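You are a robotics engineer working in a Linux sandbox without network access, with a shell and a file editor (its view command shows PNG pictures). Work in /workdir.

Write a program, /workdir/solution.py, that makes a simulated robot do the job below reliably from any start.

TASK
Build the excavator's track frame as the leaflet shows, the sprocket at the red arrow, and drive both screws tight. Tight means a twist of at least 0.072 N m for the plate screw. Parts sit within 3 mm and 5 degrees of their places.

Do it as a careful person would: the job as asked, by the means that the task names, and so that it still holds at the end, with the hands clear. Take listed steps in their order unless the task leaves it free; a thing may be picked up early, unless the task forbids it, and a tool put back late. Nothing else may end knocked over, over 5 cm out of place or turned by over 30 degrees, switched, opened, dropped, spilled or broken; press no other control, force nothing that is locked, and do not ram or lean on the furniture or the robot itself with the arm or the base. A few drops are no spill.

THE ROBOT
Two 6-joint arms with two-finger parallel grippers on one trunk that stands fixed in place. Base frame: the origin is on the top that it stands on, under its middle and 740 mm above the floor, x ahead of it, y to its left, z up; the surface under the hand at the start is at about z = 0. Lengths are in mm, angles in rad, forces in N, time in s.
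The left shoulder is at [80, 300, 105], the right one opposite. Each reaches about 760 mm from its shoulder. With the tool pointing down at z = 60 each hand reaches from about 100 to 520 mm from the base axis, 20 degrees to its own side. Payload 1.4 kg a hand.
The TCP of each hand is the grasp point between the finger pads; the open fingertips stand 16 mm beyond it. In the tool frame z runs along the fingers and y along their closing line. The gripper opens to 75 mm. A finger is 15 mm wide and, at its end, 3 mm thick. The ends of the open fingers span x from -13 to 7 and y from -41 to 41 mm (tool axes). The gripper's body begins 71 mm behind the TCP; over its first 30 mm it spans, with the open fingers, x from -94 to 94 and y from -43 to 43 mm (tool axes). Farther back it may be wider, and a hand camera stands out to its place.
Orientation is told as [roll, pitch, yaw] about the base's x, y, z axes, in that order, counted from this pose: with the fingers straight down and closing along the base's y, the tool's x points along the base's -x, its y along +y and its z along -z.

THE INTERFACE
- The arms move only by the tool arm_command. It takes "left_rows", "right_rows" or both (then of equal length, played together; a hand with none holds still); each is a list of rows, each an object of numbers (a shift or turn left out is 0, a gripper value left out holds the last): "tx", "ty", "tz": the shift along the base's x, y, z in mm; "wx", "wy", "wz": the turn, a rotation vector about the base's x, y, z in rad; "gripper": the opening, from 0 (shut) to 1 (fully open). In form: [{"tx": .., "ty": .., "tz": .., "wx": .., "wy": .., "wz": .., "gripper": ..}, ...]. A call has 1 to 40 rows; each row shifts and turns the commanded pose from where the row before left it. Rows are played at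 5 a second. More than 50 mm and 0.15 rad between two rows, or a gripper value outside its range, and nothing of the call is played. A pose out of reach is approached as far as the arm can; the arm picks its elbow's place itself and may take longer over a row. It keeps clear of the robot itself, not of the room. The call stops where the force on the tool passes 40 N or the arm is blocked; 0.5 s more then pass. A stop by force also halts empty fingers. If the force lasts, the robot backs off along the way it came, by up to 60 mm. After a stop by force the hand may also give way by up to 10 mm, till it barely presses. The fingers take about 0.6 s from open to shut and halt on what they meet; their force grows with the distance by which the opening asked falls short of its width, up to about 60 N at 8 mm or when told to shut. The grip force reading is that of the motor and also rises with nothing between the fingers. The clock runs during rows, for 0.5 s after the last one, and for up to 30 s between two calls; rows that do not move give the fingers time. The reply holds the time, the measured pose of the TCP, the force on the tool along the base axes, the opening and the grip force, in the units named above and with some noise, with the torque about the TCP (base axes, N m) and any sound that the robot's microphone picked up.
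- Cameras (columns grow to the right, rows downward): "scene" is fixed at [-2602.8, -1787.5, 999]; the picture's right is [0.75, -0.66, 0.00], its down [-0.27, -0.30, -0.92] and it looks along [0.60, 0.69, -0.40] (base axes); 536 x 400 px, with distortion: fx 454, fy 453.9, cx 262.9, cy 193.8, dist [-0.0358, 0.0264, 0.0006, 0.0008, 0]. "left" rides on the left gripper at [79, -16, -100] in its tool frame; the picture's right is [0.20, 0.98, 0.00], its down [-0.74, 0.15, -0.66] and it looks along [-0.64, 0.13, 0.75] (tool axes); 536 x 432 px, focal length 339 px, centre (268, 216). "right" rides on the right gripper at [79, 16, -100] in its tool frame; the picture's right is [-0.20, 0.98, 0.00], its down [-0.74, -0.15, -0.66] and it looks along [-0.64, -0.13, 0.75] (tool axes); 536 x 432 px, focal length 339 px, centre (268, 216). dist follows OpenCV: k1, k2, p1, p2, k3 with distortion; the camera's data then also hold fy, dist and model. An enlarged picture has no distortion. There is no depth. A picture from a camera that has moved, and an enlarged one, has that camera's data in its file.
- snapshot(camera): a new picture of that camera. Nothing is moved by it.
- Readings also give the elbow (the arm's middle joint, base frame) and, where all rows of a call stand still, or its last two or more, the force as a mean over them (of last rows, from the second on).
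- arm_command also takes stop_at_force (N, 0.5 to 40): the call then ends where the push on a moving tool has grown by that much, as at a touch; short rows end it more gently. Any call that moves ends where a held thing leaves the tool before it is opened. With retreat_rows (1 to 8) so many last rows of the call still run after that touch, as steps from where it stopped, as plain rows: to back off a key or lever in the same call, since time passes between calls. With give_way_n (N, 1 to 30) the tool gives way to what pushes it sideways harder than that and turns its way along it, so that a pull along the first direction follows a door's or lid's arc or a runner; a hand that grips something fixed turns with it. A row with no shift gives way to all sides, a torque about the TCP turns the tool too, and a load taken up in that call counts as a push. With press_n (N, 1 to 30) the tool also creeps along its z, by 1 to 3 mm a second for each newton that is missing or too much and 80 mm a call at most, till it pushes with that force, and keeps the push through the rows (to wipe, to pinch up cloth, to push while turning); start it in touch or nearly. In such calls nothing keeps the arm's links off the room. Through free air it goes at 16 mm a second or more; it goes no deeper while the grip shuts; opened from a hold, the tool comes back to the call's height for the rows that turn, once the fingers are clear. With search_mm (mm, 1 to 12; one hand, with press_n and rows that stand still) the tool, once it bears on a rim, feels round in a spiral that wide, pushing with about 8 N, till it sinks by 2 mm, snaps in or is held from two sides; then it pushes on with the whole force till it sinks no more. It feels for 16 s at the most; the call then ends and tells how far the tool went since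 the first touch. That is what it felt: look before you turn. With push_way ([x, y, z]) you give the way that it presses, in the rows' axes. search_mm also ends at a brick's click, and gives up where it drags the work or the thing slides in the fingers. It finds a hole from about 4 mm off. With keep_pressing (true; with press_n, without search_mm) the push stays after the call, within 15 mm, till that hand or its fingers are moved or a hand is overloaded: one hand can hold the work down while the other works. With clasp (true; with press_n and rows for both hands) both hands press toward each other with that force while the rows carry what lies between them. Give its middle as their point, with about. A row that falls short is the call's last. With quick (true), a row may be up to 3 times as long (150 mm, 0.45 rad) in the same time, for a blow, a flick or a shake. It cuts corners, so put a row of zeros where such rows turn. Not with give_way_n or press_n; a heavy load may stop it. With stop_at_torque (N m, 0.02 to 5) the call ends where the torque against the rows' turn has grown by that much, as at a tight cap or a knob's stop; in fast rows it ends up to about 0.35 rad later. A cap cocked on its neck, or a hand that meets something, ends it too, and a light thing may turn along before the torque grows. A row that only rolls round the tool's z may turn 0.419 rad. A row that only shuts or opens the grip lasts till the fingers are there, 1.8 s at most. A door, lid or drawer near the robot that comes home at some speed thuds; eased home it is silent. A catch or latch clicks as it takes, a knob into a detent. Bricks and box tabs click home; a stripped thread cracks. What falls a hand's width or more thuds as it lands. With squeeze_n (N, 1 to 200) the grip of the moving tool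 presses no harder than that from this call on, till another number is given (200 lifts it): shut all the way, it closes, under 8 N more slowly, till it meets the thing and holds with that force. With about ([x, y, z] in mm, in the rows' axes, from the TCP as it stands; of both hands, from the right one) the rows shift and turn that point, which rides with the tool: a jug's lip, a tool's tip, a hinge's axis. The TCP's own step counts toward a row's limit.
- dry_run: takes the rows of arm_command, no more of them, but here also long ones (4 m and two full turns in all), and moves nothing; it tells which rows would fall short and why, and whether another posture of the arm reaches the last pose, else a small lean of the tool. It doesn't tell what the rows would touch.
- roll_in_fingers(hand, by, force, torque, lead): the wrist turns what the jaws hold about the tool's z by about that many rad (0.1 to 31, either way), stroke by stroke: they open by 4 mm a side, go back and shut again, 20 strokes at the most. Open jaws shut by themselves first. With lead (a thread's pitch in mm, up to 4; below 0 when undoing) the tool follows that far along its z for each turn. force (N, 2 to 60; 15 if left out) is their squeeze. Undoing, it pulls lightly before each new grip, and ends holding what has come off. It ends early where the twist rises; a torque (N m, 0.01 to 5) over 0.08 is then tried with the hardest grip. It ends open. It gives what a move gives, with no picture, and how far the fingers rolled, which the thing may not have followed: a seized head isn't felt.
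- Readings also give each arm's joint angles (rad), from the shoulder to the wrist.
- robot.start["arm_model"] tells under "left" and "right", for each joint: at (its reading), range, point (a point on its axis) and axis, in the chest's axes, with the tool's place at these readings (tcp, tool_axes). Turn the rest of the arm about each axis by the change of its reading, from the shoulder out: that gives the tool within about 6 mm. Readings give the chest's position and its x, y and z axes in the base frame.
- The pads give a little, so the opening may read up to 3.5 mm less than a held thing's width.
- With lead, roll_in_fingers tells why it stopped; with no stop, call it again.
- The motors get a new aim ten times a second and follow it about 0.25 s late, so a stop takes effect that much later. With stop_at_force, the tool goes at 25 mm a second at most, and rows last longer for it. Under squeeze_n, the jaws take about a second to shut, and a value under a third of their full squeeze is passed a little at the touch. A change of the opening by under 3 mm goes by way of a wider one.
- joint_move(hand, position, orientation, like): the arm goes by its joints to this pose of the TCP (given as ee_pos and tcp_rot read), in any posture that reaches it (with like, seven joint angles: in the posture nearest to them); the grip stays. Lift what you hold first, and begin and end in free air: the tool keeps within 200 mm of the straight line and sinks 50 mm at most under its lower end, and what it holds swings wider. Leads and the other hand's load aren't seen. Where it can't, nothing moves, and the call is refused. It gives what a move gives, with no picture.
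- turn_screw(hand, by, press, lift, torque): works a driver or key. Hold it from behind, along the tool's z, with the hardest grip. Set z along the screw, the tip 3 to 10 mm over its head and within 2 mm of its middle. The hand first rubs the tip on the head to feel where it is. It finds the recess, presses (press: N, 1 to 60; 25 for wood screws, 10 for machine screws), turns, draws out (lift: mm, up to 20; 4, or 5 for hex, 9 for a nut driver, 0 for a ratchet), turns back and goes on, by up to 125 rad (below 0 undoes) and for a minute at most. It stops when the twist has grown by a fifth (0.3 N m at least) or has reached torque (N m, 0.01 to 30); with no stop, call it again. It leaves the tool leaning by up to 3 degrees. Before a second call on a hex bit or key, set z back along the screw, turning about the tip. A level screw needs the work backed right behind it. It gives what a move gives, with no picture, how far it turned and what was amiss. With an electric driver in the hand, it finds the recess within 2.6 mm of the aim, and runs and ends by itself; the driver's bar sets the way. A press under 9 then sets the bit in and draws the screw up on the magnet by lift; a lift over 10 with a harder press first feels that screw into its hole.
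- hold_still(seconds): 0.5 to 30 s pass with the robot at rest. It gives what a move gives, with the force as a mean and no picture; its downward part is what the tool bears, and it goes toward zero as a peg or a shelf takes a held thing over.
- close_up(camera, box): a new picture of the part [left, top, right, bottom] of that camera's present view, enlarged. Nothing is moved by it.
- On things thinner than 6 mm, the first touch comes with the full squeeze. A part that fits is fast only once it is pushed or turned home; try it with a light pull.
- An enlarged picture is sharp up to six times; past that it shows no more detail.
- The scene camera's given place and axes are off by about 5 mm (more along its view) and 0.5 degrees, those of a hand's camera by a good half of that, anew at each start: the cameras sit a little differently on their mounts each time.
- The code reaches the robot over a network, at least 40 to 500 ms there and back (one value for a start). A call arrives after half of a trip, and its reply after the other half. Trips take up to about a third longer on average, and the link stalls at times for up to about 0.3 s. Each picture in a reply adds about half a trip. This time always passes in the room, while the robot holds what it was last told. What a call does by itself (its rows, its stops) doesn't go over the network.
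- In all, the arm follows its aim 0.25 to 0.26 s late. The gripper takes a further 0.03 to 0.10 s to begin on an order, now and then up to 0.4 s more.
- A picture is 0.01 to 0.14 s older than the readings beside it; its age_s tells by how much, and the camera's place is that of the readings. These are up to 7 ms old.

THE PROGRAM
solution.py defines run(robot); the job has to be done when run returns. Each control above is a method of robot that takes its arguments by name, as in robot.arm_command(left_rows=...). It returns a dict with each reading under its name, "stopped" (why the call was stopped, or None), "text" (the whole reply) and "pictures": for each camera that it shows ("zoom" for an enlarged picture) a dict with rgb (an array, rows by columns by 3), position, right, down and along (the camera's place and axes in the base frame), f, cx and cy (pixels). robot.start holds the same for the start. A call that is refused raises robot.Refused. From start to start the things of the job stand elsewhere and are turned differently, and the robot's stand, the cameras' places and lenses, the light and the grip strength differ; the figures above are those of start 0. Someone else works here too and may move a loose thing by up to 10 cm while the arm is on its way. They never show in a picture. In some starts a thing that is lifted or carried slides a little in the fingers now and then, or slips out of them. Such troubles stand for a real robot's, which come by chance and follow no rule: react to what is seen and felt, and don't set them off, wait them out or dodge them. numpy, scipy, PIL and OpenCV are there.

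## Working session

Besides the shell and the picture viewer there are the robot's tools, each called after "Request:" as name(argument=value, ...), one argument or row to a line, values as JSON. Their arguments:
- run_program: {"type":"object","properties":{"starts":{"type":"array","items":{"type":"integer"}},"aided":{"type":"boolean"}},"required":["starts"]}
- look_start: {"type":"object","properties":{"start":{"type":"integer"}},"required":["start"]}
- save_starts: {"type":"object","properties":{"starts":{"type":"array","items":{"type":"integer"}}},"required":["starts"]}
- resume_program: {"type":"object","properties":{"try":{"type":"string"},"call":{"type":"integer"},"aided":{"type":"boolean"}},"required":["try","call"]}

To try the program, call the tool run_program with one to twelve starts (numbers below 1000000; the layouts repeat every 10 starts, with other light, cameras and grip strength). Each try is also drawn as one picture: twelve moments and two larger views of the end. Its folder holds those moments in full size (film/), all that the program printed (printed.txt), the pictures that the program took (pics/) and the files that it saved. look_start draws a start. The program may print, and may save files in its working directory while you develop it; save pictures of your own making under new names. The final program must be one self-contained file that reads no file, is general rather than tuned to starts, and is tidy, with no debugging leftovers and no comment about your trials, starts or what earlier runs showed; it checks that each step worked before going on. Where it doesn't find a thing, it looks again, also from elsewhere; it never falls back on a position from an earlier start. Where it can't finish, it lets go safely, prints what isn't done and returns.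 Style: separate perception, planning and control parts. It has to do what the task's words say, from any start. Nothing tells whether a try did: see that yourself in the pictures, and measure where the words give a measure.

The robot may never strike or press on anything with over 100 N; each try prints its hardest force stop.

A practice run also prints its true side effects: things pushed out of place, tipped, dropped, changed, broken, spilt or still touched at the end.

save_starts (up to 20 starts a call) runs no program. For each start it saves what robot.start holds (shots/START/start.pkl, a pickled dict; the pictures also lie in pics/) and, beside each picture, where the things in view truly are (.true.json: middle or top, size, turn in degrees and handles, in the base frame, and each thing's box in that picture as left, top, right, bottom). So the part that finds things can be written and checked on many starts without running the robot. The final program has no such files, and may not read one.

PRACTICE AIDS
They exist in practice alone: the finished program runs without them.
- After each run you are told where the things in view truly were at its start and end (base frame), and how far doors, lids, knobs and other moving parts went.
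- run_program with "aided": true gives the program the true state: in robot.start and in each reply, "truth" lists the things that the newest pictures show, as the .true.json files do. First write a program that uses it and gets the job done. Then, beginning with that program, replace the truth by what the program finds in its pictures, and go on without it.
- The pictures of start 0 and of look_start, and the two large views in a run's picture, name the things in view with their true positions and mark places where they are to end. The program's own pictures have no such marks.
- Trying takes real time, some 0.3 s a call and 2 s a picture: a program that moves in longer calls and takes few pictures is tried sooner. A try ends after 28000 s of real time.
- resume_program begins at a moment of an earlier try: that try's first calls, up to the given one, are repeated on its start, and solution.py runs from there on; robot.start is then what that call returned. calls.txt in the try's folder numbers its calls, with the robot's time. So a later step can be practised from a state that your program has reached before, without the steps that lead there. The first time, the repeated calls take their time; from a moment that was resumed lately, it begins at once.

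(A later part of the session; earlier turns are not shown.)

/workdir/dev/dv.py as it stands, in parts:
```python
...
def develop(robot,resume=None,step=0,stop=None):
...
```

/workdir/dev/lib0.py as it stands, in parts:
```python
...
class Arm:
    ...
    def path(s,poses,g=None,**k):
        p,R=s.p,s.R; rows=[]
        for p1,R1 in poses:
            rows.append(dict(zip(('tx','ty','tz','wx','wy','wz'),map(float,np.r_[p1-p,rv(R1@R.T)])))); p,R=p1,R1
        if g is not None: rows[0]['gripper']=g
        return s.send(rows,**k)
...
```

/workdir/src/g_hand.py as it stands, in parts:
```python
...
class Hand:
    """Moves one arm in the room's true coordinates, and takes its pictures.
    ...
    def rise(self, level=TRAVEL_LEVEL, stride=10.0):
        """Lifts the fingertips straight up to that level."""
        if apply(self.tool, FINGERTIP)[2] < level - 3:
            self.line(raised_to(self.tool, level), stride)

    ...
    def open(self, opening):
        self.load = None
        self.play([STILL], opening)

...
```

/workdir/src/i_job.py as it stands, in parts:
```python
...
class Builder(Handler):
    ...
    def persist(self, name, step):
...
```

```bash
cd /workdir; cat src/g_hand.py src/h_bench.py; cat dev/dv.py dev/build.py
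```

```text
from f_plan import *
# ======================================================================================================
# Control: one hand
# ======================================================================================================

ROW_KEYS = ("tx", "ty", "tz", "wx", "wy", "wz")
STILL = np.zeros(6)
SINK = np.array([0.0, 0.0, -1.0, 0.0, 0.0, 0.0])
LEEWAY = np.pad([(5, 5, -3), (-10, 0, 0), (0, -10, 0), (10, 0, 0)], ((0, 0), (0, 3)))


class Setback(Exception):
    """A step did not work out."""


def as_rows(steps):
    return [dict(zip(ROW_KEYS, map(float, step))) for step in steps]


def steps_between(poses):
    return [difference(b, a) for a, b in zip(poses, poses[1:])]


class Hand:
    """Moves one arm in the room's true coordinates, and takes its pictures.

    load is the thing between its fingers, with its pose in the tool's frame.
    """

    def __init__(self, robot, side):
        self.robot, self.side = robot, side
        self.arm = ArmModel(robot.start, side, self.permits)
        self.focal = robot.start["pictures"][side]["f"]
        self.load = None
        self.take(robot.start)
        self.arm.mount = camera_mount(View(robot.start["pictures"][side], self.arm, self.q, self.opening))

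    def take(self, reply):
        self.q = read_joints(reply, self.side)
        self.read = read_tool(reply, self.side)
        self.opening = reply[self.side + "_opening"]
        self.push = reply[self.side + "_contact_force"][2]
        self.twist = reply[self.side + "_torque"][2]

    @property
    def tool(self):
        return self.arm.real(self.arm.posture(self.q), self.read)

    @property
    def point(self):
        """The point of the tool that is steered: the foot of its load, else its fingertips."""
        return self.load.pose[:3, 3] if self.load else FINGERTIP

    @property
    def carried(self):
        """The load's pose in the room."""
        return self.tool @ self.load.pose

    @property
    def holds(self):
        """Whether the fingers are as far apart as their load asks."""
        if not self.load:
            return False
        shape = self.load.shape
        return abs(self.opening - PLATE_WIDTH) < 5 if shape is PLATE else 2 < self.opening < 2 * shape.radius + 3

    def play(self, steps, opening=None, **options):
        """Plays rows of shifts and turns; returns whether the stop on torque that was asked for came."""
        rows = as_rows(steps)
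        if opening is not None:
            rows[0]["gripper"] = float(np.clip(opening / FULL_OPENING, 0, 1))
        for first in range(0, len(rows), 40):
            reply = self.robot.arm_command(**{self.side + "_rows": rows[first:first + 40]}, **options)
            self.take(reply)
            if reply["stopped"] and "stop_at_torque" in options and "torque" in reply["stopped"]:
                return True
            if reply["stopped"]:
                raise Setback(f"the {self.side} arm stopped: {reply['stopped']}")
        return False

    def readings_along(self, way):
        """The tool's readings, a row apart, on the way through these joint readings with all joints moving evenly."""
        readings = [self.read]
        for start, goal in zip([self.q] + way, way):
            steps = np.array(steps_between([self.arm.forward(q)[0] for q in np.linspace(start, goal, 9)]))
            longest = np.maximum(np.linalg.norm(steps[:, :3], axis=1) / 40, np.linalg.norm(steps[:, 3:], axis=1) / 0.12)
            readings += [self.arm.forward(q)[0] for q in np.linspace(start, goal, int(8 * longest.max()) + 2)[1:]]
        return readings

    def would_pass(self, way, then=()):
        """Whether the robot, which keeps its arms off its own body, would go this way and then take these steps."""
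        readings = self.readings_along(way)
        readings = readings[:-1:len(readings) // 34 + 1] + readings[-1:]
        try:
            reply = self.robot.dry_run(**{self.side + "_rows": as_rows(steps_between(readings) + list(then))})
        except self.robot.Refused:
            return False
        return "fall short" not in reply["text"]

    def permits(self, postures):
        """Whether the robot would take up these joint readings, with some room for corrections at the last."""
        lead_in = [np.r_[q[0], TUCKED[1:5], q[5]] for q in (self.q, postures[0])]
        return self.would_pass(lead_in + postures, LEEWAY)

    def swing(self, way, opening=None):
        self.play(steps_between(self.readings_along(way)) + [STILL] * 2, opening)
        if np.abs(self.q - way[-1]).max() > 0.15:
            raise Setback(f"the {self.side} arm fell short of its goal")

    def reading_for(self, tool, near=None):
        q = self.arm.solve(tool, self.q if near is None else near, margin=-0.1)
        return self.arm.reading(self.arm.posture(self.q if q is None else q), tool)

    def line(self, tool, stride=20.0):
        """Goes to a pose in a straight line, by stride mm a row."""
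        whole = difference(self.reading_for(tool), self.read)
        count = int(max(norm(whole[:3]) / stride, norm(whole[3:]) / min(0.12, 0.01 * stride))) + 1
        self.play([whole / count] * count)

    def rise(self, level=TRAVEL_LEVEL, stride=10.0):
        """Lifts the fingertips straight up to that level."""
        if apply(self.tool, FINGERTIP)[2] < level - 3:
            self.line(raised_to(self.tool, level), stride)

    def twirl(self, point, first, last, step=0.14, opening=None, **options):
        """Turns the upright hand, with its fingertips at that point, from one yaw to another."""
        readings, q = [], self.q
        for yaw in np.linspace(first, last, int(abs(last - first) / step) + 2):
            tool = tips_at(point, hand_rotation(yaw))
            solved = self.arm.solve(tool, q, margin=-0.1)
            q = q if solved is None else solved
            readings.append(self.arm.reading(self.arm.posture(q), tool))
        return self.play(steps_between(readings), opening, **options)

    def miss(self, tool):
        """How far the steered point is from where that pose has it."""
        return apply(tool, self.point) - apply(self.tool, self.point)

    def settle(self, tool, within=0.4, tries=8):
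        """Works against friction and sag until the steered point is where that pose has it."""
        target = self.reading_for(tool)
        for _ in range(tries):
            step, off = difference(target, self.read), norm(self.miss(tool))
            if off < within and norm(step[3:]) < 0.008 * max(1.0, within):
                break
            self.play([step * (0.8 if off > 2 else 0.6)])

    def go(self, tool, stride, within):
        self.line(tool, stride)
        self.settle(tool, within)

    def lower(self, tool, stride=3.0, lean=6.0):
        """Sinks straight down to a pose in short steps, steering by the readings.

        It gives up once lean mm of commanded way have brought it no deeper, and takes that push back.
        Returns the height that is left.
        """
        target, pushed = self.reading_for(tool), 0.0
        while (left := -self.miss(tool)[2]) > 0.4:
            if pushed > lean:
                self.play([-0.7 * pushed * SINK])
                break
            step = 0.7 * difference(target, self.read)
            step[:2] = np.clip(step[:2], -1.5, 1.5)
            step[2] = -min(max(0.8 * left, 0.8), stride)
            self.play([step])
            pushed = max(0.0, pushed - step[2] - 1.3 * (left + self.miss(tool)[2]))
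        return left

    def touch_down(self, way):
        """Sinks by a millimetre at a time, for at most that way, until the hand bears lightly on something."""
        pushed = 0.0
        for _ in range(way):
            before = self.read[2, 3]
            self.play([SINK])
            pushed = max(0.0, pushed + 1 - 1.3 * (before - self.read[2, 3]))
            if pushed > 3.5 or pushed > 1.5 and self.push > 6:
                return True
        return False

    def grip(self, squeeze):
        self.play([STILL], 0, squeeze_n=squeeze)

    def open(self, opening):
        self.load = None
        self.play([STILL], opening)

    def rest(self):
        self.take(self.robot.hold_still(seconds=0.5))

    def enlarged(self, low, high):
        return self.robot.close_up(camera=self.side, box=[float(n) for n in (*low, *high)])["pictures"]["zoom"]

    def view_of(self, picture):
        view = View(picture, self.arm, self.q, self.opening)
        self.read = view.reading
        return view

    def look(self, point=None, width=None):
        """A picture; given a point of the room, one that shows about width mm around it."""
        local = None if point is None else apply(inverse(self.tool @ self.arm.camera_on_tool), point)
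        zoom = 1 if point is None else min(6.0, PICTURE_SIZE[1] * local[2] / self.focal / width)
        if zoom < 1.05:
            return self.view_of(self.robot.snapshot(camera=self.side)["pictures"][self.side])
        half = PICTURE_SIZE / zoom / 2
        middle = np.clip(local[:2] / local[2] * self.focal + PICTURE_SIZE / 2, half, PICTURE_SIZE - half)
        return self.view_of(self.enlarged(middle - half, middle + half))

    def look_sharply(self):
        """The camera's whole view in twice the detail."""
        half = PICTURE_SIZE / 2
        tiles = [[self.enlarged(half * (x, y), half * (x + 1, y + 1)) for x in (0, 1)] for y in (0, 1)]
        return self.view_of(dict(tiles[0][0], rgb=np.vstack([np.hstack([tile["rgb"] for tile in row]) for row in tiles])))
from g_hand import *
# ======================================================================================================
# Control: getting about over the bench and keeping track of what stands on it
# ======================================================================================================


class Bench:
    """What is known of the things on the table."""

    def __init__(self):
        self.frame = self.plate = self.rest = self.map = None
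        self.loose, self.filled, self.screwed, self.plate_on = [], [], {}, False
        self.overviews, self.accounted, self.mistaken = [], [], []
        self.clutter = np.zeros((0, 4))

    @property
    def sheets(self):
        return [sheet for sheet in (self.frame, self.plate) if sheet]

    def lacking(self, held):
        """The shapes of which too few are known, with these in the hands."""
        needed = [seat.shape for seat in SEATS if seat not in self.filled] + [SCREW] * (len(POSTS) - len(self.screwed))
        known = [thing.shape for thing in self.loose + held]
        return [shape for shape in PARTS if known.count(shape) < needed.count(shape)]

    def fill(self, seat):
        self.filled.append(seat)
        self.frame.shape = Frame(self.filled)

    def empty(self, seat):
        self.filled.remove(seat)
        self.frame.shape = Frame(self.filled)

    def remap(self):
        self.accounted += [thing.hull for thing in self.loose + self.sheets]
        self.map = TableMap(self.overviews)
        self.clutter = self.map.clutter(self.accounted)

    def columns(self, without=None, plate=True):
        """All that stands on the table as upright columns, except for the one at the given point."""
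        columns = [(*thing.middle[:2], np.linalg.norm((thing.hull - thing.middle)[:, :2], axis=1).max(), thing.hull[:, 2].max())
                   for thing in self.loose]
        if self.frame:
            columns += [(*apply(self.frame.pose, (pin.x, pin.y, 0))[:2], pin.radius, pin.top + 1) for pin in self.frame.shape.solids]
            columns += [(*apply(self.frame.pose, (*post, 0))[:2], SCREW.radius, 42) for post in self.screwed]
            columns += [(x, y, 4, SHEET) for x, y, _ in apply(self.frame.pose, sheet_rim(10) * (0.97, 0.86, 1))]
        if self.plate and plate:
            columns += [(x, y, 10, z + PLATE_THICKNESS) for x, y, z in apply(self.plate.pose, sheet_rim(12) * (0.93, 0.64, 1))]
        if self.rest is not None:
            columns += [(*apply(self.rest, (x, 0, 0))[:2], 21, REST_LEVEL) for x in range(-45, 46, 15)]
        columns = np.reshape(columns, (-1, 4))
        if without is not None:
            columns = columns[np.linalg.norm(columns[:, :2] - without[:2], axis=1) > 3]
        return np.vstack([columns, self.clutter, MAST])

    def free_spots(self, radius):
        """Points of the bare table that have this much room around them."""
        roomy = morph(self.map.bare, cv2.MORPH_ERODE, 2 * radius / MAP_CELL)
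        points, columns = MAP[::6, ::6][roomy[::6, ::6]], self.columns()
        gaps = np.hypot(points[:, :1] - columns[:, 0], points[:, 1:2] - columns[:, 1]) - columns[:, 2]
        return points[gaps.min(1) > radius]


class Scout:
    """Takes the arms from place to place, calibrates them and finds things."""

    def __init__(self, robot):
        self.hands = [Hand(robot, "right"), Hand(robot, "left")]
        self.bench = Bench()
        self.colours = {}

    @property
    def ready(self):
        """The hands that have been calibrated."""
        return [hand for hand in self.hands if hand in self.colours]

    def columns(self, hand, without=None, plate=True):
        """What is in this hand's way while the other one is parked."""
        other = self.hands[hand is self.hands[0]].arm
        balls = arm_balls(other, PARKED, 0)[-len(BODY_BALLS) - len(LINK_BALLS):]
        bases = [(*each.arm.base[:2], 45, 130) for each in self.hands]
        return np.vstack([self.bench.columns(without, plate), bases, balls[:, [0, 1, 3, 2]] + np.outer(balls[:, 3], (0, 0, 0, 1))])

    def unfold(self):
        for hand in self.hands:
            hand.swing([np.r_[hand.q[0], FOLDED[1:]], PARKED], 0)

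    def park(self, but=None):
        for hand in self.hands:
            if hand is not but and np.abs(hand.q - PARKED).max() > 0.1:
                self.swing(hand, PARKED)

    def travel(self, hand, q, opening=None):
        self.park(but=hand)
        self.swing(hand, q, opening)

    def swing(self, hand, q, opening=None):
        if q is None:
            raise Setback(f"the {hand.side} arm doesn't reach there")
        load = load_balls(hand.load.shape, hand.load.pose) if hand.load else ()
        opening = None if hand.load else opening
        ways = plan_ways(hand.arm, hand.q, q, max(hand.opening, opening or 0), self.columns(hand), load)
        way = next(filter(hand.would_pass, ways), None)
        if way is None:
            raise Setback(f"the {hand.side} arm has no free way")
        hand.swing(way, opening)

    def look_from(self, hand, q, point=None, width=None):
        self.travel(hand, q, 0)
        hand.rest()
        return hand.look(point, width)

    def overlook(self, hand, q, sharply=False):
        """A picture from high above, and the hulls of the robot in it."""
        self.travel(hand, q, 0)
        hand.rest()
        return hand.look_sharply() if sharply else hand.look(), robot_hulls([(each.arm, each.q) for each in self.hands])

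    def prepare(self, hand):
        """Shows a hand the table and calibrates its arm by the arms' feet, the frame and the side plate."""
        bench, sightings, unmeasured = self.bench, [], []
        pictures = [self.overlook(hand, q) for q in NEAR_OVERLOOKS]
        colour = TableColour([view for view, _ in pictures])
        for view, _ in pictures:
            sightings += self.landmarks(view, colour, unmeasured)
        for q in FAR_OVERLOOKS:
            if not (bench.frame and (bench.plate or bench.rest is not None)):
                pictures.append(self.overlook(hand, q))
                sightings += self.landmarks(pictures[-1][0], colour, unmeasured)
        learn(hand.arm, sightings, unmeasured)
        bench.overviews += [Overview(view, colour, hulls) for view, hulls in pictures]
        bench.remap()
        for sheet, count in zip(bench.sheets[bench.plate_on:], (8, 5) if unmeasured else (5, 5)):
            points = [apply(sheet.pose, (x, 0, 5)) for x in (0, -50, 50, 20, -20)]
            views = plan_views(hand.arm, points, self.columns(hand), 35)
            for q, point in most_telling(hand.arm, views, working_postures(hand.arm), count):
                with suppress(Setback):
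                    view = self.look_from(hand, q, point, 240)
                    fit = fit_sheet_freely(view, sheet.shape, sheet.pose)
                    if fit.share > 0.7:
                        sightings.append(Sighting(view, sheet, fit))
            learn(hand.arm, sightings, unmeasured)
        bench.remap()
        self.colours[hand] = colour

    def landmarks(self, view, colour, unmeasured):
        """The sightings in a picture from above; sheets that are found for the first time join the unmeasured."""
        bench, sightings = self.bench, []
        for shape, fit in find_sheets(view, colour) if not bench.filled else []:
            name, level = ("frame", 0.0) if shape is FRAME else ("plate", REST_LEVEL)
            if getattr(bench, name) is None:
                setattr(bench, name, Thing(shape, levelled(fit.pose, level)))
                unmeasured.append(getattr(bench, name))
            if norm(difference(fit.pose, getattr(bench, name).pose) * (1, 1, 0, 0, 0, 300)) < 90:
                sightings.append(Sighting(view, getattr(bench, name), fit))
        for thing in [Thing(ARM_FOOT, pose(hand.arm.base)) for hand in self.hands] + bench.sheets[-1:] * bool(bench.filled):
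            if len(view.outline(thing.shape, thing.pose)[0]) > 30:
                fit = fit_sheet_freely(view, thing.shape, thing.pose)
                if fit.share > 0.85 and fit.count > 30:
                    sightings.append(Sighting(view, thing, fit))
        return sightings

    def scan(self, hand, q):
        """Brings what is known of the loose parts up to date with what is seen from there."""
        bench = self.bench
        view, hulls = self.overlook(hand, q, sharply=True)
        overview = Overview(view, self.colours[hand], hulls)
        bench.overviews.append(overview)
        scale = view.eye[2] / view.f
        sheets = [sheet.hull for sheet in bench.sheets]
        odd, clear = overview.odd_pixels(sheets), overview.open_to_view() & ~covered(view, sheets, 3 / scale)
        for thing in list(bench.loose):
            there = covered(view, [thing.hull])
            if there.any() and clear[there].all() and view.in_picture(view.pixels(thing.hull)).all() and not odd[there].any():
                bench.loose.remove(thing)
        odd &= ~covered(view, [thing.hull for thing in bench.loose] + bench.mistaken, 6 / scale)
        while spot := thickest_spot(view, odd):
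            pixel, patch = spot
            odd_point = view.on_level(pixel, 10)
            thing = None
            if min(each.arm.radius(odd_point) for each in self.hands) < 680:
                close = hand.look(odd_point, 100)
                thing = identify(close, overview.colour, close.pixels(odd_point), 8 + 0.6 * scale * patch.sum() ** 0.5)
            if thing and all(norm((thing.middle - other.middle)[:2]) > 8 for other in bench.loose):
                bench.loose.append(thing)
                explained = covered(view, [thing.hull], 6 / scale)
                patch = explained if (explained & patch).any() else patch
            odd &= ~patch

    def take_stock(self, near=None):
        """Looks over the table until all parts that are still needed are known, beginning near that point."""
        def distance(hand, q):
            return 0 if near is None else norm((hand.arm.real_at(q)[:3, 3] - near)[:2])

        for hand in sorted(self.hands, key=lambda hand: near is not None and (hand not in self.ready, hand.arm.radius(near))):
            for overlooks in (NEAR_OVERLOOKS[::-1], FAR_OVERLOOKS[::-1]):
                for q in sorted(overlooks, key=lambda q: distance(hand, q)):
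                    if self.bench.lacking([each.load for each in self.hands if each.load]):
                        if hand not in self.ready:
                            self.prepare(hand)
                        self.scan(hand, q)
        self.bench.remap()

    def looks_at(self, hand, point, distance):
        """Pictures of that point from about that far, each from another side."""
        views = plan_views(hand.arm, [point], self.columns(hand), 25, (distance, 0.75 * distance))
        for q, _ in views[:3] + views[3::7]:
            with suppress(Setback):
                if keeps_clear(hand.arm, [q]):
                    yield self.look_from(hand, q)

    def find_again(self, hand, sheet):
        """Measures where the frame or the plate lies after it may have been moved."""
        level = sheet.pose[2, 3]
        for view in itertools.islice(self.looks_at(hand, sheet.pose[:3, 3], 320), 4):
            guess = search(view, sheet.shape, levelled(sheet.pose, level), 115, np.radians(np.arange(-40, 41, 2.5)), level=True)[0]
            fits = [fit_sheet_freely(view, sheet.shape, guess)]
            fits += [fit for shape, fit in find_sheets(view, self.colours[hand]) if shape.name == sheet.shape.name]
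            fit = max(fits, key=lambda fit: fit.share * fit.count)
            if fit.share > 0.65 and fit.count > 60:
                sheet.pose = fit.pose if sheet.shape is PLATE else levelled(fit.pose, 0.0)
                return
        raise Setback(f"the {sheet.shape.name} isn't to be seen")
import sys; sys.path[:0]=['/workdir/src','/workdir/dev']
import built
from built import *
import pickle,time
np.set_printoptions(suppress=True,precision=2,linewidth=200)
LOG=[]; TRACE=[]
_view_of=Hand.view_of
def _vo(self,picture):
    v=_view_of(self,picture); LOG.append(dict(tag=sys._getframe(2).f_code.co_name,side=self.side,rgb=cv2.imencode('.png',v.rgb)[1],f=v.f,centre=v.centre,read_tool=v.reading,q=self.q.copy(),opening=v.opening,errors=self.arm.errors.copy(),mount=self.arm.mount,truth=getattr(self.robot,'truth',None),t=getattr(self,'time',0),load=self.load and (self.load.shape.name,self.load.pose.copy()))); print(f'[{len(LOG)-1}]',end=''); return v
Hand.view_of=_vo
_take=Hand.take
def take(self,reply):
    extra=[l for l in reply['text'].split('\n') if not l.startswith(('left_','right_','chest','time')) and 'joints allow' not in l and 'of its own' not in l and l!='taken']
    if extra or reply['stopped']: print('  !',self.side,reply['time'],reply['stopped'],extra)
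    self.time=reply['time']; self.F=np.array(reply[self.side+'_contact_force']); self.G=reply[self.side+'_grasp_force']
    return _take(self,reply)
Hand.take=take
class Spy:
    def __init__(s,robot): s._r=robot; s.start=robot.start; s.Refused=robot.Refused; s.truth=robot.start.get('truth'); s.n=0
    def __getattr__(s,k):
        f=getattr(s._r,k)
        def g(**kw):
            o=f(**kw); s.n+=1
            if o.get('truth'): s.truth=o['truth']
            return o
        return g
_play=Hand.play
def play(self,steps,opening=None,**o):
    a=self.tool
    try: return _play(self,steps,opening,**o)
    finally: TRACE.append(dict(by=sys._getframe(1).f_code.co_name,side=self.side,t=self.time,n=getattr(self.robot,'n',0),pic=len(LOG),cmd=np.sum(steps,0),did=difference(self.tool,a),tip=apply(self.tool,FINGERTIP),pt=apply(self.tool,self.point),F=self.F,G=self.G,tw=self.twist,op=self.opening,q=self.q,tool=self.tool))
Hand.play=play
def save(robot,**k): pickle.dump(dict(start=robot.start,pics=LOG,trace=TRACE,**k),open('log.pkl','wb'))
def true(robot,name,near=None):
    ts=[t for t in robot.truth if t['name']==name]
    if near is not None: ts.sort(key=lambda t:norm(np.array(t['centre'][:2])-near[:2]))
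    return ts[0] if ts else None
def tpose(t): return flat_pose(t['centre'][0],t['centre'][1],np.radians(t['yaw']),t['foot_top_z'][0])
def rgb_of(p): return p['rgb'] if p['rgb'].ndim==3 else cv2.imdecode(p['rgb'],1)
def view_of(d,k,arm=None):
    p=d['pics'][k]
    if arm is None:
        arm=ArmModel(d['start'],p['side']); arm.mount=p['mount']; arm.errors=p['errors']
    cam=p['read_tool']@arm.given_mount
    return View(dict(rgb=rgb_of(p),f=p['f'],cx=p['centre'][0]+.5,cy=p['centre'][1]+.5,position=cam[:3,3],right=cam[:3,0],down=cam[:3,1],along=cam[:3,2]),arm,p['q'],p['opening'])
def tipped(start,side):
    arm=ArmModel(start,side); arm.mount=camera_mount(View(start['pictures'][side],arm,read_joints(start,side),75)); return arm
def loadrun(r):
    import glob
    return pickle.load(open(glob.glob(f'/workdir/runs/{r}*/log.pkl')[0],'rb'))
def overlay(v,things,k=1,others=()):
    im=cv2.resize(v.rgb,None,fx=k,fy=k,interpolation=cv2.INTER_CUBIC)
    for (s,p),c in zip(things,itertools.cycle([(0,255,0),(255,0,255),(0,255,255),(255,60,0)])):
        for u in v.outline(s,p,others)[1]: cv2.circle(im,tuple(np.round((u+0.5)*k-0.5).astype(int)),0 if k<2 else 1,c,-1)
    return im
def true_columns(layout,skip=()):
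    C=[(0,0,52,70),(0,0,25,900),(60,300,45,130),(60,-300,45,130)]
    for t in layout:
        if 'size' not in t or t['name'] in ('plate rest','track frame') or any(t is s for s in skip): continue
        T=tpose(t); a,b,h=t['size']; top=t['foot_top_z'][1]
        if a<60: C.append((*t['centre'][:2],a/2*(1.3 if 'electric' in t['name'] else 1),top)); continue
        for x in np.arange(-a/2+8,a/2,16):
            for y in np.arange(-b/2+8,b/2,16):
                p=apply(T,(x,y,0)); C.append((p[0],p[1],10,min(top,(y+b/2+8)*1.4) if 'leaflet' in t['name'] else top))
    return np.array(C,float)
LAY=pickle.load(open('/workdir/dev/layouts.pkl','rb'))
SH={s.name:s for s in PARTS}
NAMED={**SH,'PLATE':PLATE,'FRAME':FRAME,**{f'seat{i}':s for i,s in enumerate(SEATS)}}
class _P(pickle.Pickler):
    def persistent_id(s,o):
        if isinstance(o,Spy): return 'robot'
        for k,v in NAMED.items():
            if o is v: return k
    def reducer_override(s,o):
        if isinstance(o,View): return _mkview,(o.__dict__.setdefault('_jpg',None) is None and o.__dict__.update(_jpg=cv2.imencode('.jpg',o.rgb,[1,93])[1]) or o._jpg,{k:v for k,v in o.__dict__.items() if k not in ('rgb','lab','edge_field','_jpg')})
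        return NotImplemented
def _mkview(png,d):
    v=View.__new__(View); v.__dict__.update(d); v.rgb=cv2.imdecode(png,1); return v
def checkpoint(robot,J,name):
    with open(f'ck_{name}.pkl','wb') as f: _P(f).dump(J)
def restore(robot,path):
    class U(pickle.Unpickler):
        def persistent_load(s,k): return robot if k=='robot' else NAMED[k]
    return U(open('/workdir/runs/'+path,'rb')).load()

# ---- tracing
def fmt(p): return f"{np.round(p[:3,3],1)} lean {np.degrees(lean_of(p)):.1f} yaw {np.degrees(yaw_of(p)):.1f}"
def wrapf(name,show):
    f=getattr(built,name)
    def g(*a,**k):
        r=f(*a,**k); m=show(r,*a,**k)
        if m: print('   ',name,m)
        return r
    setattr(built,name,g)
def wrapm(cls,name,show,before=None):
    f=getattr(cls,name)
    def g(self,*a,**k):
        if before: print(before(self,*a,**k))
        r=f(self,*a,**k); m=show and show(r,self,*a,**k)
        if m: print('   ',name,m)
        return r
    g.__name__=name; setattr(cls,name,g)
def trace():
    sf=lambda r,shape: f"{shape.name} {fmt(r.pose)} share {r.share:.2f} n {r.count}"
    wrapf('fit_lying',lambda r,v,shape,*a,**k: sys._getframe(2).f_code.co_name!='fit_part' and sf(r,shape))
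    wrapf('fit_held',lambda r,v,shape,g,*a,**k: f"{shape.name} moved {np.round(v.tool[:3,:3].T@(r.pose-g)[:3,3],1)} lean {np.degrees(lean_of(r.pose)):.1f} share {r.share:.2f} n {r.count}")
    wrapf('fit_on_pin',lambda r,v,shape,seat,*a,**k: f"{shape.name} off {np.round((r.pose-seat)[:3,3],1)} lean {np.degrees(lean_of(r.pose)):.1f} share {r.share:.2f} n {r.count}")
    wrapf('identify',lambda r,v,c,px,reach: f"{r.shape.name} {fmt(r.pose)}" if r else f"none at {v.on_level(px,10).round()}")
    wrapf('learn',lambda r,arm,s,u: f"{np.round(r,1)} {[fmt(t.pose) for t in u]} base {arm.errors[21:24].round(1)}")
    wrapf('plan_stroke',lambda r,*a: f"{r[0]-r[1]:.2f}")
    wrapf('plan_plate_hold',lambda r,*a: 'none' if r is None else f"{r[:3,3].round()} {np.degrees(np.pi-lean_of(r)):.0f}")
    route=lambda r,*a: 'none' if not r else f"{r[0].side} {r[1].middle.round()} lies {r[1].lies} pick q {r[2].pick.postures[1].round(2)} gap {r[2].pick.gap:.0f} tilt {np.pi-lean_of(r[2].pick.tool):.2f} put q {r[2].put.postures[1].round(2)} gap {r[2].put.gap:.0f} at {r[2].put.tool[:3,3].round()}"
    wrapm(Handler,'direct_route',route); wrapm(Handler,'relay_route',route)
    wrapm(Hand,'lower',lambda r,h,tool,*a,**k: f"left {r:.1f} miss {h.miss(tool).round(1)} F {h.push}")
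    wrapm(Hand,'grip',lambda r,h,*a: sys._getframe(2).f_code.co_name!='drive_screw' and f"opening {h.opening}")
    wrapm(Hand,'twirl',lambda r,h,*a,**k: k and f"stop {r} twist {h.twist} opening {h.opening}")
    wrapm(Hand,'would_pass',lambda r,h,way,then=(): not r and not len(then) and f"no {np.round(way,2).tolist()}")
    wrapm(Scout,'prepare',None,lambda s,h: f'  prepare {h.side}')
    wrapm(Scout,'find_again',lambda r,s,h,sheet: fmt(sheet.pose))
def develop(robot,resume=None,step=0,stop=None):
    robot=Spy(robot); t0=time.time(); trace()
    J=restore(robot,f'{resume}/ck_{step}.pkl') if resume else Builder(robot)
    steps=list(J.steps())[:stop]; persist=Builder.persist; k=[step]
    def p(self,name,f):
        checkpoint(robot,self,k[0]); print(f"== {k[0]} {name} call {robot.n} sim {max(getattr(h,'time',0) for h in self.hands)} real {time.time()-t0:.0f}"); k[0]+=1
        return persist(self,name,f)
    Builder.persist=p; Builder.steps=lambda self: steps[step:]
    try: undone=J.build()
    finally: save(robot)
    print('UNDONE',undone,'sim',max(h.time for h in J.hands),'real',round(time.time()-t0))
import glob,re,sys
out=[]
for f in sorted(glob.glob('/workdir/src/[a-z]_*.py')):
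    s=re.sub(r'^from [a-z]_\w+ import \*\n','',open(f).read(),flags=re.M)
    out.append(s.strip('\n')+'\n')
open('/workdir/dev/built.py','w').write('\n\n'.join(out))
if len(sys.argv)>1: open('/workdir/solution.py','w').write('\n\n'.join(out))
```

```bash
cd /workdir; sed -n 150,400p runs/031_start20/printed.txt | cut -c1-220 | grep -v "fit_lying\|fit_held" | head -120
```

```text
    grip opening 23.2
    lower left 0.2 miss [ 0.3 -1.  -0.2] F 0.4
    lower left -0.1 miss [-0.6 -0.1  0.1] F -0.2
[120]    fit_on_pin track roller off [-1.  -0.1  0.2] lean 0.5 share 0.92 n 115
== 9 fitting part 9 (carrier roller) call 752 sim 769.2 real 915
    direct_route right [ 296. -438.   11.] lies False pick q [-0.51  0.28  1.92  0.99  1.57 -0.04] gap 27 tilt 0.00 put q [0.56 0.1  2.11 0.97 1.54 1.88] gap 15 at [ 276. -110.   31.]
    lower left 0.1 miss [ 0.3  0.1 -0.1] F 0.7
    grip opening 14.6
    lower left 0.0 miss [ 1.  -0.7 -0. ] F 0.6
    lower left 0.2 miss [ 0.  -0.1 -0.2] F 0.9
[127]    fit_on_pin carrier roller off [-0.2  0.1  1. ] lean 0.1 share 0.86 n 139
== 10 fitting part 10 (carrier roller) call 812 sim 828.5 real 1000
    direct_route right [ 68. 150.  12.] lies False pick q [ 1.52  0.6   1.4   0.87  1.44 -0.33] gap 16 tilt 0.30 put q [ 0.19 -0.2   2.37  0.87  1.28 -1.14] gap 14 at [ 261. -254.   30.]
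    lower left -1.3 miss [ 0.4 -0.1  1.3] F 1.9
    grip opening 14.9
    lower left 0.2 miss [-0.2 -0.4 -0.2] F 0.9
    lower left -0.0 miss [-0.7  0.3  0. ] F 1.3
[134]    fit_on_pin carrier roller off [-0.  -0.7 -0.2] lean 0.4 share 0.87 n 146
== 11 laying the side plate on call 879 sim 894.4 real 1097
    plan_plate_hold [ 0.  0. 14.] 0
    lower left 0.2 miss [-0.2 -0.  -0.2] F 1.1
    grip opening 55.6
    lower left 0.3 miss [-0.2 -0.6 -0.3] F 3.5
== 12 setting screw 1 call 922 sim 939.4 real 1171
    direct_route right [ 494. -363.    7.] lies False pick q [-0.24  0.7   1.28  1.19  1.56  1.68] gap 15 tilt 0.00 put q [ 0.62  0.16  1.95  1.08  1.54 -0.08] gap 6 at [ 260. -150.   54.]
    lower left -2.1 miss [0.5 0.4 2.1] F -0.4
    grip opening 7.8
    lower left 0.8 miss [ 0.2 -0.7 -1.1] F 8.8
    fit_on_pin plate screw off [ 0.3 -0.2  4.5] lean 0.7 share 0.67 n 62
== 13 setting screw 2 call 1018 sim 1030.2 real 1351
    direct_route right [ 509. -311.    7.] lies False pick q [-0.11  0.7   1.28  1.19  1.55  1.95] gap 16 tilt 0.00 put q [ 0.41  0.02  2.1   1.06  1.54 -0.07] gap 5 at [ 253. -213.   53.]
    lower left -0.3 miss [-0.6 -0.5  0.3] F -0.9
    grip opening 7.8
    lower left -0.7 miss [-0.8 -0.1  0.7] F 4.4
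    fit_on_pin plate screw off [ 0.2 -0.3  4.2] lean 1.6 share 0.80 n 86
== 14 driving screw 1 call 1095 sim 1103.9 real 1478
    plan_stroke 3.30
    fit_on_pin plate screw off [-0.  -0.1  3.7] lean 2.6 share 0.89 n 96
    twirl stop False twist 0.01 opening 7.8
    fit_on_pin plate screw off [-0.1 -0.1  3.5] lean 2.1 share 0.83 n 90
    twirl stop False twist 0.03 opening 7.8
    fit_on_pin plate screw off [-0.1 -0.2  3.1] lean 2.2 share 0.85 n 91
    twirl stop False twist 0.02 opening 7.8
    fit_on_pin plate screw off [ 0.  -0.1  2.9] lean 2.0 share 0.81 n 87
    twirl stop False twist 0.07 opening 7.8
    fit_on_pin plate screw off [ 0.  -0.1  2.5] lean 2.0 share 0.80 n 86
    twirl stop False twist 0.05 opening 7.8
    fit_on_pin plate screw off [ 0.  -0.1  2.1] lean 1.7 share 0.75 n 81
    twirl stop False twist 0.07 opening 8.1
    fit_on_pin plate screw off [-0.3 -0.3  1.4] lean 2.2 share 0.82 n 89
    twirl stop False twist 0.04 opening 8.1
    fit_on_pin plate screw off [-0.1 -0.3  1.1] lean 2.2 share 0.79 n 85
    twirl stop False twist 0.01 opening 7.8
    fit_on_pin plate screw off [-0.3  0.   0.5] lean 1.7 share 0.83 n 73
    twirl stop False twist 0.06 opening 7.8
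    fit_on_pin plate screw off [-0.3 -0.1  0.1] lean 2.0 share 0.76 n 67
    twirl stop False twist 0.11 opening 7.8
    fit_on_pin plate screw off [-0.4 -0.1 -0.4] lean 2.0 share 0.80 n 69
    twirl stop False twist 0.08 opening 8.1
    fit_on_pin plate screw off [-0.3 -0.1 -0.6] lean 1.9 share 0.83 n 71
  ! right 1361.8 stopped in row 21 (right hand): the torque grew by the amount asked; the commanded pose is now the measured one ['stopped in row 21 (right hand): the torque grew by the amount asked; the commanded pose i
    twirl stop True twist -0.08 opening 7.6
    fit_on_pin plate screw off [-0.4  0.  -1.2] lean 1.9 share 0.83 n 71
  ! right 1376.5 stopped in row 3 (right hand): the torque grew by the amount asked; the commanded pose is now the measured one ['stopped in row 3 (right hand): the torque grew by the amount asked; the commanded pose is 
    twirl stop True twist -0.05 opening 7.3
    fit_on_pin plate screw off [-0.3  0.1 -1.1] lean 1.5 share 0.80 n 69
== 15 driving screw 2 call 1281 sim 1382.5 real 2138
    plan_stroke 3.30
    fit_on_pin plate screw off [-0.2  0.   3.8] lean 1.7 share 0.85 n 91
    twirl stop False twist 0.07 opening 7.8
    fit_on_pin plate screw off [-0.2 -0.1  3.6] lean 1.7 share 0.79 n 85
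    twirl stop False twist 0.07 opening 7.8
    fit_on_pin plate screw off [-0.2  0.   3.1] lean 2.0 share 0.85 n 91
    twirl stop False twist 0.07 opening 7.8
    fit_on_pin plate screw off [-0.3  0.   2.5] lean 1.9 share 0.85 n 92
    twirl stop False twist 0.07 opening 7.8
    fit_on_pin plate screw off [-0.1  0.   2.5] lean 1.3 share 0.81 n 87
    twirl stop False twist 0.05 opening 7.8
    fit_on_pin plate screw off [-0.2  0.   1.8] lean 1.9 share 0.84 n 91
    twirl stop False twist 0.05 opening 7.8
    fit_on_pin plate screw off [-0.1 -0.1  1.7] lean 1.4 share 0.81 n 87
    twirl stop False twist 0.04 opening 7.8
    fit_on_pin plate screw off [-0.1 -0.1  1.3] lean 1.3 share 0.77 n 83
    twirl stop False twist 0.08 opening 8.1
    fit_on_pin plate screw off [-0.2  0.2  0.5] lean 1.2 share 0.82 n 72
    twirl stop False twist 0.06 opening 7.8
    fit_on_pin plate screw off [-0.2  0.1  0.3] lean 0.9 share 0.82 n 72
    twirl stop False twist 0.08 opening 7.8
    fit_on_pin plate screw off [-0.2  0.2 -0.4] lean 1.2 share 0.85 n 73
    twirl stop False twist 0.09 opening 7.8
    fit_on_pin plate screw off [-0.2  0.2 -0.9] lean 1.4 share 0.81 n 70
  ! right 1638.4 stopped in row 18 (right hand): the torque grew by the amount asked; the commanded pose is now the measured one ['stopped in row 18 (right hand): the torque grew by the amount asked; the commanded pose i
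    twirl stop True twist -0.08 opening 7.3
    fit_on_pin plate screw off [-0.2  0.2 -0.9] lean 1.4 share 0.83 n 71
  ! right 1652.6 stopped in row 3 (right hand): the torque grew by the amount asked; the commanded pose is now the measured one ['stopped in row 3 (right hand): the torque grew by the amount asked; the commanded pose is 
    twirl stop True twist -0.1 opening 7.3
    fit_on_pin plate screw off [-0.2  0.2 -0.9] lean 1.3 share 0.78 n 67
== 16 trying screw 1 once more call 1468 sim 1658.4 real 2785
    plan_stroke 3.30
    fit_on_pin plate screw off [-0.3  0.2 -1. ] lean 1.4 share 0.85 n 73
  ! right 1681.6 stopped in row 3 (right hand): the torque grew by the amount asked; the commanded pose is now the measured one ['stopped in row 3 (right hand): the torque grew by the amount asked; the commanded pose is 
    twirl stop True twist -0.12 opening 7.6
    fit_on_pin plate screw off [-0.3  0.1 -0.9] lean 1.3 share 0.84 n 72
    twirl stop False twist 0.1 opening 8.1
    fit_on_pin plate screw off [-0.3  0.1 -0.9] lean 1.3 share 0.84 n 72
  ! right 1726.2 stopped in row 2 (right hand): the torque grew by the amount asked; the commanded pose is now the measured one ['stopped in row 2 (right hand): the torque grew by the amount asked; the commanded pose is 
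    twirl stop True twist -0.13 opening 7.3
    fit_on_pin plate screw off [-0.3  0.1 -0.9] lean 1.5 share 0.80 n 69
  ! right 1735.3 stopped in row 3 (right hand): the torque grew by the amount asked; the commanded pose is now the measured one ['stopped in row 3 (right hand): the torque grew by the amount asked; the commanded pose is 
    twirl stop True twist -0.06 opening 7.3
    fit_on_pin plate screw off [-0.3  0.1 -0.9] lean 1.4 share 0.78 n 67
UNDONE [] sim 1750.4 real 2995
```

```bash
cd /workdir; for r in 11 12; do echo "#### $r"; grep -n "^==\|Setback\|  !\|UNDONE\|prepare\|relay" runs/031_start$r/printed.txt | cut -c1-200; done
```

```text
#### 11
1:== 0 finding the frame and the parts call 0 sim 0.0 real 0
2:  prepare right
32:== 1 fitting part 1 (axle bush) call 144 sim 153.0 real 166
45:== 2 fitting part 2 (axle bush) call 202 sim 219.2 real 248
58:== 3 fitting part 3 (drive sprocket) call 255 sim 270.7 real 308
71:== 4 fitting part 4 (idler wheel) call 309 sim 324.6 real 390
84:== 5 fitting part 5 (track roller) call 369 sim 383.9 real 464
97:== 6 fitting part 6 (track roller) call 440 sim 442.2 real 543
110:== 7 fitting part 7 (track roller) call 508 sim 501.5 real 623
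123:== 8 fitting part 8 (track roller) call 567 sim 557.0 real 694
136:== 9 fitting part 9 (carrier roller) call 628 sim 624.1 real 778
149:== 10 fitting part 10 (carrier roller) call 677 sim 673.0 real 847
162:== 11 laying the side plate on call 737 sim 731.6 real 922
172:== 12 setting screw 1 call 797 sim 794.4 real 1019
190:== 13 setting screw 2 call 870 sim 865.7 real 1155
206:== 14 driving screw 1 call 937 sim 929.9 real 1283
244:  ! right 1185.1 stopped in row 19 (right hand): the torque grew by the amount asked; the commanded pose is now the measured one ['stopped in row 19 (right hand): the torque grew by the amount ask
248:  ! right 1197.7 stopped in row 3 (right hand): the torque grew by the amount asked; the commanded pose is now the measured one ['stopped in row 3 (right hand): the torque grew by the amount asked
252:== 15 driving screw 2 call 1097 sim 1203.6 real 1999
290:  ! right 1446.7 stopped in row 23 (right hand): the torque grew by the amount asked; the commanded pose is now the measured one ['stopped in row 23 (right hand): the torque grew by the amount ask
294:  ! right 1463.0 stopped in row 6 (right hand): the torque grew by the amount asked; the commanded pose is now the measured one ['stopped in row 6 (right hand): the torque grew by the amount asked
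298:== 16 trying screw 1 once more call 1246 sim 1469.2 real 2664
303:  ! right 1480.9 stopped in row 3 (right hand): the torque grew by the amount asked; the commanded pose is now the measured one ['stopped in row 3 (right hand): the torque grew by the amount asked
307:  ! right 1490.7 stopped in row 3 (right hand): the torque grew by the amount asked; the commanded pose is now the measured one ['stopped in row 3 (right hand): the torque grew by the amount asked
311:UNDONE [] sim 1506.0 real 2724
#### 12
1:== 0 finding the frame and the parts call 0 sim 0.0 real 0
2:  prepare right
32:== 1 fitting part 1 (axle bush) call 141 sim 145.0 real 158
45:== 2 fitting part 2 (axle bush) call 203 sim 212.9 real 244
48:Setback in fitting part 2 (axle bush): the axle bush isn't where it was seen
64:== 3 fitting part 3 (drive sprocket) call 289 sim 316.1 real 369
80:== 4 fitting part 4 (idler wheel) call 371 sim 389.8 real 474
93:== 5 fitting part 5 (track roller) call 436 sim 460.3 real 559
106:== 6 fitting part 6 (track roller) call 485 sim 510.7 real 626
119:== 7 fitting part 7 (track roller) call 539 sim 565.6 real 692
132:== 8 fitting part 8 (track roller) call 613 sim 632.4 real 771
145:== 9 fitting part 9 (carrier roller) call 674 sim 693.5 real 848
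158:== 10 fitting part 10 (carrier roller) call 738 sim 748.7 real 922
171:== 11 laying the side plate on call 801 sim 806.3 real 1002
181:== 12 setting screw 1 call 850 sim 860.0 real 1084
197:== 13 setting screw 2 call 913 sim 917.8 real 1197
215:== 14 driving screw 1 call 982 sim 983.4 real 1338
253:  ! right 1240.0 stopped in row 19 (right hand): the torque grew by the amount asked; the commanded pose is now the measured one ['stopped in row 19 (right hand): the torque grew by the amount ask
257:  ! right 1254.8 stopped in row 3 (right hand): the torque grew by the amount asked; the commanded pose is now the measured one ['stopped in row 3 (right hand): the torque grew by the amount asked
261:== 15 driving screw 2 call 1145 sim 1260.6 real 2061
299:  ! right 1503.7 stopped in row 21 (right hand): the torque grew by the amount asked; the commanded pose is now the measured one ['stopped in row 21 (right hand): the torque grew by the amount ask
303:  ! right 1517.5 stopped in row 4 (right hand): the torque grew by the amount asked; the commanded pose is now the measured one ['stopped in row 4 (right hand): the torque grew by the amount asked
307:== 16 trying screw 1 once more call 1303 sim 1523.4 real 2705
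315:  ! right 1558.5 stopped in row 3 (right hand): the torque grew by the amount asked; the commanded pose is now the measured one ['stopped in row 3 (right hand): the torque grew by the amount asked
319:  ! right 1572.4 stopped in row 5 (right hand): the torque grew by the amount asked; the commanded pose is now the measured one ['stopped in row 5 (right hand): the torque grew by the amount asked
323:UNDONE [] sim 1587.0 real 2890
```

```bash
cd /workdir/dev; python - <<'E'
s=open('dv.py').read()
s=s.replace("def develop(robot,resume=None,step=0,stop=None):","class Enough(Exception): pass\ndef develop(robot,resume=None,step=0,stop=None,strokes=None):")
s=s.replace("""k[0]+=1
        return persist(self,name,f)
""","""k[0]+=1
        cnt[0]=0; sys.stdout.flush()
        try: return persist(self,name,f)
        except Enough: self.hand.rise(); return True
    cnt=[0]; tw=Hand.twirl
    def twirl(self,*a,**kw):
        r=tw(self,*a,**kw); cnt[0]+=not kw
        if strokes and cnt[0]>=strokes: raise Enough()
        return r
    Hand.twirl=twirl
""")
open('dv.py','w').write(s)
E
python build.py; cat ../solution.py; cat > ../solution.py <<'E'
import sys; sys.path.insert(0,'/workdir/dev')
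from dv import *
def run(robot): develop(robot,stop=16,strokes=2)
E
(while true; do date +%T; ps -eo pid,rss,pcpu,etime,args --sort=-rss | head -8 | cut -c1-110; sleep 240; done > /tmp/ps.log 2>&1 &)
```

```text
import sys; sys.path.insert(0,'/workdir/dev')
from dv import *
def run(robot): develop(robot)
```

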